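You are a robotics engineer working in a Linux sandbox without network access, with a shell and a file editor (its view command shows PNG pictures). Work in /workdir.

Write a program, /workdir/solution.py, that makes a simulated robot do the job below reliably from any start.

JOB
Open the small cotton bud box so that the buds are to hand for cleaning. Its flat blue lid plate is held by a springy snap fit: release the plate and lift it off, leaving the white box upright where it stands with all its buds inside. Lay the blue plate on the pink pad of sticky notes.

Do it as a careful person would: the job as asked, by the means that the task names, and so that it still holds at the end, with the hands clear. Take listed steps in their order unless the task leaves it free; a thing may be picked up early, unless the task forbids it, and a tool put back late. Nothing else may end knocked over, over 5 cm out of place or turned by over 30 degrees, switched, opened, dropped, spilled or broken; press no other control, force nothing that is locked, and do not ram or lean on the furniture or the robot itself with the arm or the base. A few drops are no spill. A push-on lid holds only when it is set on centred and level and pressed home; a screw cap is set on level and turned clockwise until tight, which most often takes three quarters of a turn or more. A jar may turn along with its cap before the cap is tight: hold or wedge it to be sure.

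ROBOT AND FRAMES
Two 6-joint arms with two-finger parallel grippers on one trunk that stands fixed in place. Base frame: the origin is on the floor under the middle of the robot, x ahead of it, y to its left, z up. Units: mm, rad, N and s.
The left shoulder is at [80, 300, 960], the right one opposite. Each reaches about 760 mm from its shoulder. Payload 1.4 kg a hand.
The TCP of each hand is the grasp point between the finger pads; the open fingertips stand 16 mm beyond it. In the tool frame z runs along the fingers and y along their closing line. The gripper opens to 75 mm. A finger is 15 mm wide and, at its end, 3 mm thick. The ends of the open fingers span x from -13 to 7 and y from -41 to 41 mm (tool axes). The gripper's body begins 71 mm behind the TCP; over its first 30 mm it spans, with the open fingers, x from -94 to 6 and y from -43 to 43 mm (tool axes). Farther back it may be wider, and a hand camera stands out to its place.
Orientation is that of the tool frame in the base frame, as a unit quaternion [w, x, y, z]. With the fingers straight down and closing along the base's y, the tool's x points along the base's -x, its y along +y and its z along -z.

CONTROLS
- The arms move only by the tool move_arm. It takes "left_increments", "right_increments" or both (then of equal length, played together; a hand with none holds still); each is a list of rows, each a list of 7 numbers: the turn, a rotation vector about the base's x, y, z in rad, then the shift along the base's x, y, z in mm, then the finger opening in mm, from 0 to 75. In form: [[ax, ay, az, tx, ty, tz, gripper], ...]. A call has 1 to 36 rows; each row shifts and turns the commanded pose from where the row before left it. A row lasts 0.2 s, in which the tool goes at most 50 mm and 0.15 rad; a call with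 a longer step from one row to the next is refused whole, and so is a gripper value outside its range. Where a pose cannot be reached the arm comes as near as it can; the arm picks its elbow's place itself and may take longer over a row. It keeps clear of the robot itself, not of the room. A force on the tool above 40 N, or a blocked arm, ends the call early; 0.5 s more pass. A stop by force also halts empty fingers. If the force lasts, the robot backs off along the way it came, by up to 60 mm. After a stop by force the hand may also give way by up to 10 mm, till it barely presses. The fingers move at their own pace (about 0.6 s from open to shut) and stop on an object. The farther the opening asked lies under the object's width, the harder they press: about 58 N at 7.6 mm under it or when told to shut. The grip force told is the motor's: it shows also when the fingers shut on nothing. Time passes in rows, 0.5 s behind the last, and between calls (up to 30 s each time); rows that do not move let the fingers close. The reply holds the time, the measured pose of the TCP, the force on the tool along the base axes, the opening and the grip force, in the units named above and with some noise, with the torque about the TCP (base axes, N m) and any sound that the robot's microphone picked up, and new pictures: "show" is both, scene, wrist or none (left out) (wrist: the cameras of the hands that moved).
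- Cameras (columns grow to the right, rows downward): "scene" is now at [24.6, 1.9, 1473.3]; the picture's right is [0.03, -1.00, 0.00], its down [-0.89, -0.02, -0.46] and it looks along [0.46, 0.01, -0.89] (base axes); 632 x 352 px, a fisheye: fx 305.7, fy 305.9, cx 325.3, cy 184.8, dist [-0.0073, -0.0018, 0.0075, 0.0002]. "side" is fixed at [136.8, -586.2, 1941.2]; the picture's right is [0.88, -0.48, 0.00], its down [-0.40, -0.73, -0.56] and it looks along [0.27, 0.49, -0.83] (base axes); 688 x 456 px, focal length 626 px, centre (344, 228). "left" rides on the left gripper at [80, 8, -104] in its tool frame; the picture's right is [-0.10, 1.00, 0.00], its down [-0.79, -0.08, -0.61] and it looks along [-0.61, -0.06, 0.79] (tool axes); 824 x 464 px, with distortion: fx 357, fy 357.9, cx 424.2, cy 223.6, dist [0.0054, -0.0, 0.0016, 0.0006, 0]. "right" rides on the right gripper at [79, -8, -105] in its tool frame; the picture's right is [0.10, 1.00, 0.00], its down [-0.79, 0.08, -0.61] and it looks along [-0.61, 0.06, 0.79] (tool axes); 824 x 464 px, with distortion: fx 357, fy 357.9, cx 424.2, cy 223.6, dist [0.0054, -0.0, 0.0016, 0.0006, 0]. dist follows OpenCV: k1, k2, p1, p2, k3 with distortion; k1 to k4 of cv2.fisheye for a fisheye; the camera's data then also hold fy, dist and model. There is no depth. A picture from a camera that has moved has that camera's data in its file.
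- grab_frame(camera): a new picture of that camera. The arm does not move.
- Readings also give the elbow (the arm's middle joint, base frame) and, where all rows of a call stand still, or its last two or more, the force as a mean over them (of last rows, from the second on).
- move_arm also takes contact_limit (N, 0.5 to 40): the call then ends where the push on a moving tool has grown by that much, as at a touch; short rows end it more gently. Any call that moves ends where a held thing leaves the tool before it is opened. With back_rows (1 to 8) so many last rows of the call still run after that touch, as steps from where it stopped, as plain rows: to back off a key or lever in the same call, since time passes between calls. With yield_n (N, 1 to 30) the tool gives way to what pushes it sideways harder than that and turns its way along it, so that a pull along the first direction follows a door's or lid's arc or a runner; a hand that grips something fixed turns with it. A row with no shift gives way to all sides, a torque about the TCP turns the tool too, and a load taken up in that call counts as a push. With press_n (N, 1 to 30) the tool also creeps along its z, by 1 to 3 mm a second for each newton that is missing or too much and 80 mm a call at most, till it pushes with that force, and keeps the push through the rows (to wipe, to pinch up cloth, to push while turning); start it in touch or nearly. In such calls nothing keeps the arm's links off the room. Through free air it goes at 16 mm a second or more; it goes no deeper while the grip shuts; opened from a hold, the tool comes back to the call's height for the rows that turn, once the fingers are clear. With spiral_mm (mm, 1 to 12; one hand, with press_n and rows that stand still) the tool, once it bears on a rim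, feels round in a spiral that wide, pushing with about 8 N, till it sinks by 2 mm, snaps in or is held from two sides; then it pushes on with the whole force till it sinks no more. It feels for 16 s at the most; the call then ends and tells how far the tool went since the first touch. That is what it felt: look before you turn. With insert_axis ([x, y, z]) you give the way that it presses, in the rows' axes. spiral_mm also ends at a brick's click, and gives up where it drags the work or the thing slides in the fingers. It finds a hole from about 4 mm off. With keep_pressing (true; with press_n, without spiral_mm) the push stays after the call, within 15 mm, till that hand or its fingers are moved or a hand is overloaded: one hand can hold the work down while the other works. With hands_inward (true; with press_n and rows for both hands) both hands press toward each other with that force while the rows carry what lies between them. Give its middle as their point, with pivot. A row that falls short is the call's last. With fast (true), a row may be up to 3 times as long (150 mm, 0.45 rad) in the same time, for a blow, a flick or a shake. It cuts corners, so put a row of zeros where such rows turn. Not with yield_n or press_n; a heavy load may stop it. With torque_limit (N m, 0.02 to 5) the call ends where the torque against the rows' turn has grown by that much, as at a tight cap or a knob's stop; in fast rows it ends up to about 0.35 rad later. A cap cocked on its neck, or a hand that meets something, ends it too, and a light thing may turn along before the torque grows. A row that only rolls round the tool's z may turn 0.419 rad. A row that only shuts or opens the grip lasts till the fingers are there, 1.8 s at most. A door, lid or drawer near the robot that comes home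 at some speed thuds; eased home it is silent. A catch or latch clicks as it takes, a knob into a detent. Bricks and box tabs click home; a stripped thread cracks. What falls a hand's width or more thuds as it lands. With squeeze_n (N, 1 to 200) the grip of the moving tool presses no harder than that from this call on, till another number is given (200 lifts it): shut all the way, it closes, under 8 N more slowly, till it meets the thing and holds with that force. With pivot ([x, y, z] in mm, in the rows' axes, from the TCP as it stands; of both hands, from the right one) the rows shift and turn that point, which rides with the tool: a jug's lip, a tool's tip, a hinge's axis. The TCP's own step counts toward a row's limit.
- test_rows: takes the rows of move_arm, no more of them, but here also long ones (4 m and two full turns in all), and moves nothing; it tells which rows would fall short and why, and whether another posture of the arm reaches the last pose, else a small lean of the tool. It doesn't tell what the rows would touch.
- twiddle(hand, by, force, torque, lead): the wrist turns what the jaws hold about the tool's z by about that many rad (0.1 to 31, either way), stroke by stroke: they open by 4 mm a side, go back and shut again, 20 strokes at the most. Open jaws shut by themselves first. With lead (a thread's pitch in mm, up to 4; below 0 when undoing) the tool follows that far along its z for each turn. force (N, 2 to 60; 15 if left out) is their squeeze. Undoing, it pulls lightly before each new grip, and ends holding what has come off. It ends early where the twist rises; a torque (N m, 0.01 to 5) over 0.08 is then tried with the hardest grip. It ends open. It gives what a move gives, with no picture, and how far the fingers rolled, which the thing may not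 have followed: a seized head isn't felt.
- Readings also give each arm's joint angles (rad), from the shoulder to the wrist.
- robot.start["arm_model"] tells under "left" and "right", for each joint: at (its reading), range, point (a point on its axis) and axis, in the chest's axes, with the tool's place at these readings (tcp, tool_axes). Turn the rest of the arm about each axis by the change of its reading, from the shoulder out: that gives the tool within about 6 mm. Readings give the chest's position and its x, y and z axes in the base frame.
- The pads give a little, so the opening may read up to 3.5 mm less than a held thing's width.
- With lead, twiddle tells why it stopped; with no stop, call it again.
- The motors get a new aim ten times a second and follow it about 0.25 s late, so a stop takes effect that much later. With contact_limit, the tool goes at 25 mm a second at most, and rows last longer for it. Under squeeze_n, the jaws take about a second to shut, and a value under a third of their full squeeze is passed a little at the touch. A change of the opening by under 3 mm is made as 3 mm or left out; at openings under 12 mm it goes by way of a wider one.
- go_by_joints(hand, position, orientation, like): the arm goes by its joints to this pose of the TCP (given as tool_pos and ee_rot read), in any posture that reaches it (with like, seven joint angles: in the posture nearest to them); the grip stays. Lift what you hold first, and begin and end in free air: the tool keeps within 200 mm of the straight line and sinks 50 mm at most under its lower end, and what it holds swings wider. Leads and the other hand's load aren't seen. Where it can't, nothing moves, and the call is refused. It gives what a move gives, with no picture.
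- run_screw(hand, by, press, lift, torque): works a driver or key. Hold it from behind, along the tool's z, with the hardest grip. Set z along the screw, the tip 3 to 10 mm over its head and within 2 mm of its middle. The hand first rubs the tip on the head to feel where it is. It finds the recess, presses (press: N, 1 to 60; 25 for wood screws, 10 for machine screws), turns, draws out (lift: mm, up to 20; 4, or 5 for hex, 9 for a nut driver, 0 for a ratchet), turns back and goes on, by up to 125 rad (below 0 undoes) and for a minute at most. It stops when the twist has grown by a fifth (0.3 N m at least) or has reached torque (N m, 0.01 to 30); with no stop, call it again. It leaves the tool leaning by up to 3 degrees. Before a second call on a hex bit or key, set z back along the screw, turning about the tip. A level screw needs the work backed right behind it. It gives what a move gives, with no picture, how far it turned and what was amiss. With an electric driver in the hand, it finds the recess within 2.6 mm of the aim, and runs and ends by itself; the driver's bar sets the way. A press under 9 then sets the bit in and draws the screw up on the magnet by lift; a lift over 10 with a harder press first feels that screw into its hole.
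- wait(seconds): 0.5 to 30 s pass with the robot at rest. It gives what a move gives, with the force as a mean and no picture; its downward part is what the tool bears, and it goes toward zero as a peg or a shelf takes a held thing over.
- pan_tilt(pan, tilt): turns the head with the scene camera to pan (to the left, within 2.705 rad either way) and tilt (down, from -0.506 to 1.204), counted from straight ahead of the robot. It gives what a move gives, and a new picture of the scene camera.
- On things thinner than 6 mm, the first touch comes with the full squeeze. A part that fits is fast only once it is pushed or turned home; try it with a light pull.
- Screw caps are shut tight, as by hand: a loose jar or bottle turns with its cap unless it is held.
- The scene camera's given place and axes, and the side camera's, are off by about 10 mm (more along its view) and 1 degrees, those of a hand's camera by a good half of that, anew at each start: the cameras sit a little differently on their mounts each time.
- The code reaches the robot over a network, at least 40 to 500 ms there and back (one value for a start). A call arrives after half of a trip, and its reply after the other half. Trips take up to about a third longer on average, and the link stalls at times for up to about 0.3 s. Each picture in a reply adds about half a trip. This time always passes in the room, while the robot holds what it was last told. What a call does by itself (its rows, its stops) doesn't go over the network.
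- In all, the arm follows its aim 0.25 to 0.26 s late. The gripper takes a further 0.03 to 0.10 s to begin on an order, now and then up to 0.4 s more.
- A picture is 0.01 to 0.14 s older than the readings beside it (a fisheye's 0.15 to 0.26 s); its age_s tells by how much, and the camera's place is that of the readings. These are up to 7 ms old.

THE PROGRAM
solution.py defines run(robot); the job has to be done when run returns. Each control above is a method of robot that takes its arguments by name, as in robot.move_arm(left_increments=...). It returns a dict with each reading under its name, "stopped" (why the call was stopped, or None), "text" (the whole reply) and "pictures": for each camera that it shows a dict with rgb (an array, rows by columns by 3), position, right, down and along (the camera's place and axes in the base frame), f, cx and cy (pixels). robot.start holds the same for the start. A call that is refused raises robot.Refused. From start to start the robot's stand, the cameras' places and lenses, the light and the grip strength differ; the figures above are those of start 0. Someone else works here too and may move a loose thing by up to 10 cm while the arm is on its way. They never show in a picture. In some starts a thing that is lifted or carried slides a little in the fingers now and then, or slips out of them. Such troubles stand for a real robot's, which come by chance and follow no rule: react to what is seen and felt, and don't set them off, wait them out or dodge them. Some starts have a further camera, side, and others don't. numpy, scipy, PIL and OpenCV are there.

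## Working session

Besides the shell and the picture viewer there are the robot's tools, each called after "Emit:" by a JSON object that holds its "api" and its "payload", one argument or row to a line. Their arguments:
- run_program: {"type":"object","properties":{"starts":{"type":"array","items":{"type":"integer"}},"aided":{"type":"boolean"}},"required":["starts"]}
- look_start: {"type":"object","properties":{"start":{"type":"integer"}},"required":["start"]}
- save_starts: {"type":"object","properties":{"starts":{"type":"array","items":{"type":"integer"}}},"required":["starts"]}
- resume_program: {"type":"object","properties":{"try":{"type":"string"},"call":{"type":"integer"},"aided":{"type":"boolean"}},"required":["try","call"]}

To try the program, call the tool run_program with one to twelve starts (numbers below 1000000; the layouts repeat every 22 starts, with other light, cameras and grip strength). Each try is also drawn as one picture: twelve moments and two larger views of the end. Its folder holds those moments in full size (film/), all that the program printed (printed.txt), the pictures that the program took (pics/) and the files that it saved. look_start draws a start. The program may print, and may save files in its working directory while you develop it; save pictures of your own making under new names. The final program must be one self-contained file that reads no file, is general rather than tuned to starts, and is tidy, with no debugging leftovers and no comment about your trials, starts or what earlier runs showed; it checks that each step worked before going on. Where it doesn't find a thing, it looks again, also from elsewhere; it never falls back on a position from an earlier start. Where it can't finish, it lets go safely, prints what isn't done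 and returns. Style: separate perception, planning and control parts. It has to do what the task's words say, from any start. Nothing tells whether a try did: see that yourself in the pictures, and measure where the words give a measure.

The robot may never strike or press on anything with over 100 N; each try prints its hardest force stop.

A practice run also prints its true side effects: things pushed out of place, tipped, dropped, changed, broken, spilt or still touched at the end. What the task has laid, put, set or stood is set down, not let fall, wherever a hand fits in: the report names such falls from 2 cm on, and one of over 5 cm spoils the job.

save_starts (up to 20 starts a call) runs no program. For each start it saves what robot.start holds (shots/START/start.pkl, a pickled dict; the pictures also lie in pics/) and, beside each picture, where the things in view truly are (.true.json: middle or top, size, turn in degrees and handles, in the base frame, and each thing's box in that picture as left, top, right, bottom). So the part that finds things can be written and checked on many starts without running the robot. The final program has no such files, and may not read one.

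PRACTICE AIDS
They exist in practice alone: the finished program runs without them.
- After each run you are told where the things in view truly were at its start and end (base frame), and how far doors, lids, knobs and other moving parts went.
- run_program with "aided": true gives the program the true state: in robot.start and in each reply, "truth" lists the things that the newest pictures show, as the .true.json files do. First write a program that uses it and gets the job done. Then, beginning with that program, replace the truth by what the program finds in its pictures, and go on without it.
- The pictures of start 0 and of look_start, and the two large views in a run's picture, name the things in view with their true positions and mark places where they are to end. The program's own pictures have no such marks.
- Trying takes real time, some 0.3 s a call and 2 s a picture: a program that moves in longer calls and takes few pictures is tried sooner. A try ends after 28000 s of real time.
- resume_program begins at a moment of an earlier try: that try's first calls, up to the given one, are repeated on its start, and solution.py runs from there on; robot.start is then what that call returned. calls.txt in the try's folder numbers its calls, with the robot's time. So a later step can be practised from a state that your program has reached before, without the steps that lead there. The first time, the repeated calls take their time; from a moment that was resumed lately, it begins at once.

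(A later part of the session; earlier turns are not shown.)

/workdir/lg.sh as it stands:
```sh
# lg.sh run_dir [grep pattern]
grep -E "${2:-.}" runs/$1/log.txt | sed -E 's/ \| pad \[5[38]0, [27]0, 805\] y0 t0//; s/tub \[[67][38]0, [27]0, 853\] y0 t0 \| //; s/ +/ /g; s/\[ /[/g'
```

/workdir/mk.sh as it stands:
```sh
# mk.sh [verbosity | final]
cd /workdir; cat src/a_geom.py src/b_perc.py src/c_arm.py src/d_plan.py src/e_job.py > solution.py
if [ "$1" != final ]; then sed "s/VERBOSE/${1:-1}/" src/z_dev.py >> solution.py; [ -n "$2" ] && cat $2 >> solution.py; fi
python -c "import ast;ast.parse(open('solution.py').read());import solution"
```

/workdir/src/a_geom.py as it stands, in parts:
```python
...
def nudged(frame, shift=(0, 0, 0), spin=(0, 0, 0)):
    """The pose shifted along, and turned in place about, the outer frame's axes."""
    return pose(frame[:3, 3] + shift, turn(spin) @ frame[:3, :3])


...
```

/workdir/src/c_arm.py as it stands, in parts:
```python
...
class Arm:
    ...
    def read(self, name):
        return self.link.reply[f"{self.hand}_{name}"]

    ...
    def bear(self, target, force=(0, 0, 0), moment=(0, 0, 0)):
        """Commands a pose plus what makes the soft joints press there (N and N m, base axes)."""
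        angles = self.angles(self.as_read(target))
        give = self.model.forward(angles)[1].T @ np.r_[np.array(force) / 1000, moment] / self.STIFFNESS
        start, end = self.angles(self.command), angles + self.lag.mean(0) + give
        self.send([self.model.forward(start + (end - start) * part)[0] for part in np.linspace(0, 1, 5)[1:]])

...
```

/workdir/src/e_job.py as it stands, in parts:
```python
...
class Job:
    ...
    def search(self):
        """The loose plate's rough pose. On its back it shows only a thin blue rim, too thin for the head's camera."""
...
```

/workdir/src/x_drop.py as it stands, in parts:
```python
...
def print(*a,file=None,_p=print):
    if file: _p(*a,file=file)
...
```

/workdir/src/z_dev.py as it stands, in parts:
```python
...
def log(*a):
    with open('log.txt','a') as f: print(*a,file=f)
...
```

```bash
cd /workdir && sh lg.sh 048_start26 | sed -n '/== grip_walls/,/!! release/p' | sed -E 's/tub \[[0-9, ]*\] y-?[01] t0 \| //; s/g[0-9.]+ #[0-9]+ t[0-9]+ //' | cut -c1-175 | head -40; echo; sh lg.sh 048_start26 | sed -n '/!! release/,$p' | sed -n '/== sight_with/,/== release/p'| sed -E 's/tub \[[0-9, ]*\] y-?[01] t0 \| //; s/g[0-9.]+ #[0-9]+ t[0-9]+ //' | cut -c1-175
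```

```text
== grip_walls #41 t48 box [731, 19, 921] y1 t0 | lid [731, 19, 932] y2 t0
 locate blue plate #43 t48 None
 bear right tip [731.3 -11.4 922.9] cmd [-2.8 5.1 2.3] [0.3 -0.6 0.8] box [731, 19, 921] y1 t0 | lid [731, 19, 932] y2 t0
 bear left tip [682.3 12.6 927.6] cmd [-25.3 -1.1 -72.6] [6.4 9.9 -2.9] box [731, 19, 921] y1 t1 | lid [731, 19, 932] y2 t1
 bear right tip [730.8 -10.5 922.5] cmd [-7.1 12. 3.1] [0.2 -0.6 1.9] box [731, 19, 921] y1 t1 | lid [731, 19, 932] y2 t1
== brace #52 t58 box [731, 19, 921] y1 t1 | lid [731, 19, 932] y2 t1
 grip right 5 -> 6.0 tip [733.2 -12.9 928. ] box [731, 20, 921] y1 t1 | lid [731, 19, 932] y2 t1
 grip right 9 -> 8.1 tip [733.2 -13.1 927.7] box [731, 19, 921] y1 t1 | lid [731, 19, 932] y2 t1
 grip right 13 -> 12.9 tip [733.5 -13.3 927.6] box [731, 19, 921] y1 t1 | lid [731, 19, 932] y2 t1
 grip right 17 -> 15.9 tip [733.5 -13.1 928.8] box [732, 20, 924] y2 t1 | lid [732, 20, 934] y2 t1
 grip right 21 -> 20.7 tip [733.8 -14.2 931.5] box [731, 20, 922] y1 t1 | lid [731, 20, 932] y2 t1
 bear right tip [732.7 -12.8 931.8] cmd [-3.2 5.6 0.6] [0.2 0.2 0.9] box [731, 20, 922] y1 t1 | lid [731, 19, 932] y2 t1
 bear left tip [683.4 15.1 932.1] cmd [-1.4 -1.7 -4.9] [0.2 0.3 -0.3] box [731, 19, 922] y1 t1 | lid [731, 19, 933] y2 t1
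 bear right tip [733.3 -14.2 932.9] cmd [-0.3 0.6 -0.4] [-0. 0.1 0. ] box [731, 19, 922] y1 t1 | lid [731, 19, 933] y2 t1
== ease #69 t69 box [731, 19, 922] y1 t1 | lid [731, 19, 933] y2 t1
 grip right 0 -> 0.0 tip [732.3 -32.5 928.1] box [731, 19, 922] y1 t1 | lid [731, 19, 933] y2 t1
 bear right tip [730.7 -11. 922.2] cmd [-4.1 7.8 3.1] [0.1 0. 1.2] box [731, 19, 922] y1 t1 | lid [731, 19, 933] y2 t1
 !! bear: the left arm was stopped (stopped in row 4 (left hand): the arm was blocked (hand on something outside); the commanded pose is now the measured one)
 !! brace: the left arm was stopped (stopped in row 4 (left hand): the arm was blocked (hand on something outside); the commanded pose is now the measured one)
 !! pry: the left arm was stopped (stopped in row 4 (left hand): the arm was blocked (hand on something outside); the commanded pose is now the measured one)
 !! release: the left arm was stopped (stopped in row 4 (left hand): the arm was blocked (hand on something outside); the commanded pose is now the measured one)
== grip_walls #119 t126 box [730, 18, 921] y1 t0 | lid [731, 18, 931] y2 t0
 locate blue plate #121 t126 None
 bear right tip [734.2 -11.4 923.9] cmd [-9.5 15.4 1.6] [0.2 0.3 2.6] box [731, 19, 921] y1 t0 | lid [731, 19, 931] y2 t0
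 bear left tip [682.9 12.4 926.9] cmd [-24.1 -0.5 -67.7] [5.8 9.2 -2.3] box [731, 19, 922] y1 t1 | lid [732, 18, 932] y2 t1
 bear right tip [733. -10.3 922.2] cmd [-13.4 22.1 3.6] [0.3 0.1 3.6] box [731, 19, 922] y1 t1 | lid [732, 18, 932] y2 t1
== brace #130 t137 box [731, 19, 922] y1 t1 | lid [732, 18, 932] y2 t1
 grip right 5 -> 6.0 tip [733.5 -10.1 927.9] box [731, 20, 922] y1 t2 | lid [732, 20, 932] y2 t2
 grip right 16 -> 15.9 tip [732.7 -8. 931.5] box [732, 21, 922] y1 t2 | lid [731, 20, 940] y2 t9
 bear right tip [732.4 -8.6 932. ] cmd [-7.9 13.8 0.4] [0.1 0.7 2.3] box [732, 20, 922] y1 t2 | lid [732, 20, 940] y2 t10
 bear left tip [684.4 15.8 931.3] cmd [0.2 -0.5 -0.9] [-0.1 -0.1 0.1] box [732, 20, 922] y1 t2 | lid [732, 20, 940] y2 t10
 bear right tip [733.5 -10.6 931.9] cmd [-4.4 7.4 0.9] [0. 0.4 1.3] box [732, 20, 922] y1 t2 | lid [732, 20, 940] y2 t10
== ease #141 t144 box [732, 20, 922] y1 t2 | lid [732, 20, 940] y2 t10
== pry #142 t144 box [732, 20, 922] y1 t2 | lid [732, 20, 940] y2 t10
 grip left 75.0 -> 75.0 tip [684.8 14.9 931.3] box [732, 21, 921] y1 t0 | lid [732, 22, 936] y1 t5
== release #146 t147 box [732, 21, 921] y1 t0 | lid [732, 22, 936] y1 t5
 edge #149 t149 moved [2.9 -2.1 2.1] roll -2.9 tip [-71.6 5.4 10.2] [17.6 2.4 6.3]
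 edge #152 t153 moved [1.7 6.3 -0.4] roll -2.7 tip [-44.4 -6. 2. ] [16.1 -0.3 0.2]
 edge #155 t157 moved [-0.7 0. 0.7] roll -2.7 tip [-38.1 -5.2 2.3] [15.7 -1.5 -0.2]
 edge #158 t160 moved [-1.1 1.9 -0.5] roll -2.4 tip [-39.6 -4.8 2.4] [16. -1.5 -0.8]

== sight_with_prier #101 t107 
 locate blue plate #103 t109 [733.2 -2. 941.8] [-0.6 0.7 -1.6] moved [-4. -23.7 4.6] tip [-182. 14.7 60.8]
 -> [733.9 -1.4 943.8] skew left [4. 1.6 0.1]
 locate blue plate #105 t111 [736. 7.1 949. ] [0.5 -0.5 -1.6] moved [1.8 8.6 5.2] tip [-118.9 -10.1 46.5]
 -> [735.5 6.7 947.9] skew left [3.5 2.1 0. ]
 edge #107 t114 moved [-7.6 6. 6.2] roll 1.9 tip [-66.8 -5.4 -10.4] [10.3 -0.5 -1.4]
 edge #110 t117 moved [-1.8 1. -0.7] roll 1.8 tip [-50.2 -5.3 -23.1] [10. -1.1 0.5]
 edge #113 t121 moved [-0.5 0.2 0.5] roll 1.7 tip [-50.5 0.3 -23.7] [10.1 -0.9 0.4]
 slide [8. -0.2 -0.8] -> [683.1 16.8 930.2]
 edge #115 t123 moved [-0.1 0.7 -0.3] roll 1.8 tip [-42.6 -0.1 -23.3] [9.9 -0.9 0.3]
 heard: pop
 grip left 58.0 -> 65.5 tip [684. 16.8 930.3] box [730, 18, 921] y1 t0 | lid [730, 18, 931] y2 t0
 grip left 55.0 -> 65.1 tip [684.1 17. 930.4] box [730, 18, 921] y1 t0 | lid [731, 18, 931] y2 t0
== grip_walls #119 t126 box [730, 18, 921] y1 t0 | lid [731, 18, 931] y2 t0
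 locate blue plate #121 t126 None
 bear right tip [734.2 -11.4 923.9] cmd [-9.5 15.4 1.6] [0.2 0.3 2.6] box [731, 19, 921] y1 t0 | lid [731, 19, 931] y2 t0
 bear left tip [682.9 12.4 926.9] cmd [-24.1 -0.5 -67.7] [5.8 9.2 -2.3] box [731, 19, 922] y1 t1 | lid [732, 18, 932] y2 t1
 bear right tip [733. -10.3 922.2] cmd [-13.4 22.1 3.6] [0.3 0.1 3.6] box [731, 19, 922] y1 t1 | lid [732, 18, 932] y2 t1
== brace #130 t137 box [731, 19, 922] y1 t1 | lid [732, 18, 932] y2 t1
 grip right 5 -> 6.0 tip [733.5 -10.1 927.9] box [731, 20, 922] y1 t2 | lid [732, 20, 932] y2 t2
 grip right 16 -> 15.9 tip [732.7 -8. 931.5] box [732, 21, 922] y1 t2 | lid [731, 20, 940] y2 t9
 bear right tip [732.4 -8.6 932. ] cmd [-7.9 13.8 0.4] [0.1 0.7 2.3] box [732, 20, 922] y1 t2 | lid [732, 20, 940] y2 t10
 bear left tip [684.4 15.8 931.3] cmd [0.2 -0.5 -0.9] [-0.1 -0.1 0.1] box [732, 20, 922] y1 t2 | lid [732, 20, 940] y2 t10
 bear right tip [733.5 -10.6 931.9] cmd [-4.4 7.4 0.9] [0. 0.4 1.3] box [732, 20, 922] y1 t2 | lid [732, 20, 940] y2 t10
== ease #141 t144 box [732, 20, 922] y1 t2 | lid [732, 20, 940] y2 t10
== pry #142 t144 box [732, 20, 922] y1 t2 | lid [732, 20, 940] y2 t10
 grip left 75.0 -> 75.0 tip [684.8 14.9 931.3] box [732, 21, 921] y1 t0 | lid [732, 22, 936] y1 t5
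== release #146 t147 box [732, 21, 921] y1 t0 | lid [732, 22, 936] y1 t5
```

```bash
cd /workdir && cat > src/x_force.py <<'E'


def brace(self, lid, held, at_wall, weight, preload):
    inward, ahead = -self.prier.side * lid[:3, 1], -self.prier.side * lid[:3, 0]
    self.prier.bear(at_wall, preload / 2 * inward)
    for w in (4,6,7.5,9,10.5,12):
        self.holder.bear(nudged(held, spin=np.radians(1) * ahead), (0, 0, -w) - preload * inward, w*0.036 * ahead)
        log('   force',w,self.holder.read('wrist_force'))
    self.prier.bear(at_wall, preload * inward)
Job.brace=brace
def stop(job,lid): raise SystemExit
Job.take_from_box=stop
ATTEMPTS=1
_run=run
def run(robot):
    try: _run(robot)
    except SystemExit: pass
E
sh mk.sh 3 src/x_force.py
```

```text
(no output)
```

Emit:
{"api": "run_program", "payload": {
  "starts": [26],
  "aided": true
}}

```text
start 26: the program ran to its end; ended at 73 s after 60 calls; force stops 0; side effects: none; picture: runs/049_start26/film.png
truly, at the start (base frame, mm): cotton bud box middle [730.0, 20.0, 921.0], turned 0.0 degrees; black USB plug middle [593.0, 193.0, 804.0], turned -59.0 degrees; black USB lead middle [618.0, 361.0, 802.0]; inspection lamp switch middle [580.0, 540.0, 822.0], turned to 0.0 degrees (shut 0.0, open 14.0); white USB lead middle [574.0, 555.0, 809.0]; second white USB plug middle [694.0, 439.0, 804.0], turned -23.0 degrees; sticky notes middle [580.0, 20.0, 805.0], turned 0.0 degrees; inspection lamp middle [650.0, 573.0, 955.0], turned 20.0 degrees; dark grey laptop lid middle [715.0, 229.0, 627.0], turned to 92.0 degrees (shut 0.0, open 135.0); dark grey laptop middle [614.0, 230.0, 521.0], turned -90.0 degrees; toner tub lid middle [730.0, 20.0, 907.0], turned 0.0 degrees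; cotton bud box lid middle [730.0, 20.0, 932.0], turned 0.0 degrees; beige toner tub middle [730.0, 20.0, 853.0], turned 0.0 degrees; second black USB plug middle [836.0, 284.0, 804.0], turned -42.0 degrees; black laptop lid middle [618.0, 192.0, 510.0], turned to -0.0 degrees (shut 0.0, open 135.0)
truly, at the end (base frame, mm): cotton bud box middle [732.0, 18.0, 921.0], turned 2.0 degrees; black USB plug middle [593.0, 193.0, 804.0], turned -59.0 degrees; black USB lead middle [618.0, 361.0, 802.0]; cotton bud box lid middle [732.0, 18.0, 932.0], turned 2.0 degrees; toner tub lid middle [730.0, 19.0, 907.0], turned 0.0 degrees; sticky notes middle [580.0, 20.0, 805.0], turned 0.0 degrees; beige toner tub middle [730.0, 19.0, 853.0], turned 0.0 degrees; second white USB plug middle [694.0, 439.0, 804.0], turned -23.0 degrees; inspection lamp middle [650.0, 573.0, 955.0], turned 20.0 degrees; pen pot middle [910.0, 200.0, 849.0], turned 0.0 degrees; white USB lead middle [574.0, 555.0, 809.0]
truly, parts that move: inspection lamp switch turns from 0 (shut) to 14 (open) degrees: 0 at the start, 0 to 0 on the way, 0 at the end; dark grey laptop lid turns from 0 (shut) to 135 (open) degrees: 92 at the start, 92 to 92 on the way, 92 at the end; black laptop lid turns from 0 (shut) to 135 (open) degrees: -0 at the start, -0 to -0 on the way, -0 at the end
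Setback: the left arm was stopped (stopped in row 4 (left hand): the arm was blocked (hand on something outside); the commanded pose is now the measured one).
Not done: the box is still shut.
```

```bash
cd /workdir && sh lg.sh 049_start26 | sed -n '/== grip_walls/,$p' | sed -E 's/tub \[[0-9, ]*\] y-?[01] t0 \| //; s/g[0-9.]+ #[0-9]+ t[0-9]+ //' | cut -c1-175 | head -36
```

```text
== grip_walls #38 t45 box [731, 19, 921] y1 t0 | lid [731, 19, 932] y2 t0
 locate blue plate #40 t45 None
 bear right tip [733.5 -11.6 922.3] cmd [-4.7 6.3 1.8] [0. 0.1 1.1] box [732, 19, 921] y1 t0 | lid [732, 19, 932] y2 t0
 bear left tip [684.7 12.5 929.1] cmd [-16. -6. -49.2] [4.3 6.8 -2.7] box [732, 19, 921] y1 t1 | lid [732, 19, 932] y2 t1
 force 4 [1.0, 1.6, 3.2]
 bear left tip [684.4 12.4 927.4] cmd [-24.2 -0.5 -73.3] [6.6 10.2 -2.8] box [732, 19, 921] y1 t1 | lid [732, 19, 932] y2 t1
 force 6 [-5.3, 4.3, 5.1]
 bear left tip [684.4 12.1 926.1] cmd [-31.3 4.4 -90.7] [8.4 12.8 -2.9] box [732, 19, 921] y1 t1 | lid [732, 18, 932] y2 t1
 force 7.5 [-2.6, 3.8, 8.1]
 !! bear: the left arm was stopped (stopped in row 4 (left hand): the arm was blocked (hand on something outside); the commanded pose is now the measured one)
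 !! pry: the left arm was stopped (stopped in row 4 (left hand): the arm was blocked (hand on something outside); the commanded pose is now the measured one)
 !! release: the left arm was stopped (stopped in row 4 (left hand): the arm was blocked (hand on something outside); the commanded pose is now the measured one)
== withdraw #55 t65 
 grip left 75.0 -> 75.0 tip [685.5 14.3 931.6] box [732, 18, 921] y2 t0 | lid [732, 18, 932] y2 t0
== withdraw #60 t72 
```

```bash
cd /workdir && cat > t34.py <<'E'
import glob,re,numpy as np
np.set_printoptions(precision=0,suppress=True,linewidth=170)
seen={}
for f in sorted(glob.glob('runs/0[34]*/log.txt')):
    L=open(f).read().splitlines(); P=[l for l in L if l.strip().startswith('->')]
    if len(P)>=4 and 'right' in P[1] and 'left' in P[3]:
        v=[np.array(re.search(r'\[(.*?)\]',l).group(1).split(),float) for l in P[:4]]
        seen[f.split('/')[1].split('_')[1]]=v[3]-v[1]
D=np.array(list(seen.values())); print(len(D),D.mean(0),D.std(0),np.sort(np.linalg.norm(D[:,:2],axis=1)))
E
python t34.py
```

```text
28 [0. 2. 2.] [6. 6. 7.] [ 0.  1.  1.  1.  2.  2.  2.  2.  2.  2.  5.  5.  7.  8.  8.  9. 10. 10. 10. 10. 11. 12. 12. 12. 12. 13. 15. 16.]
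```

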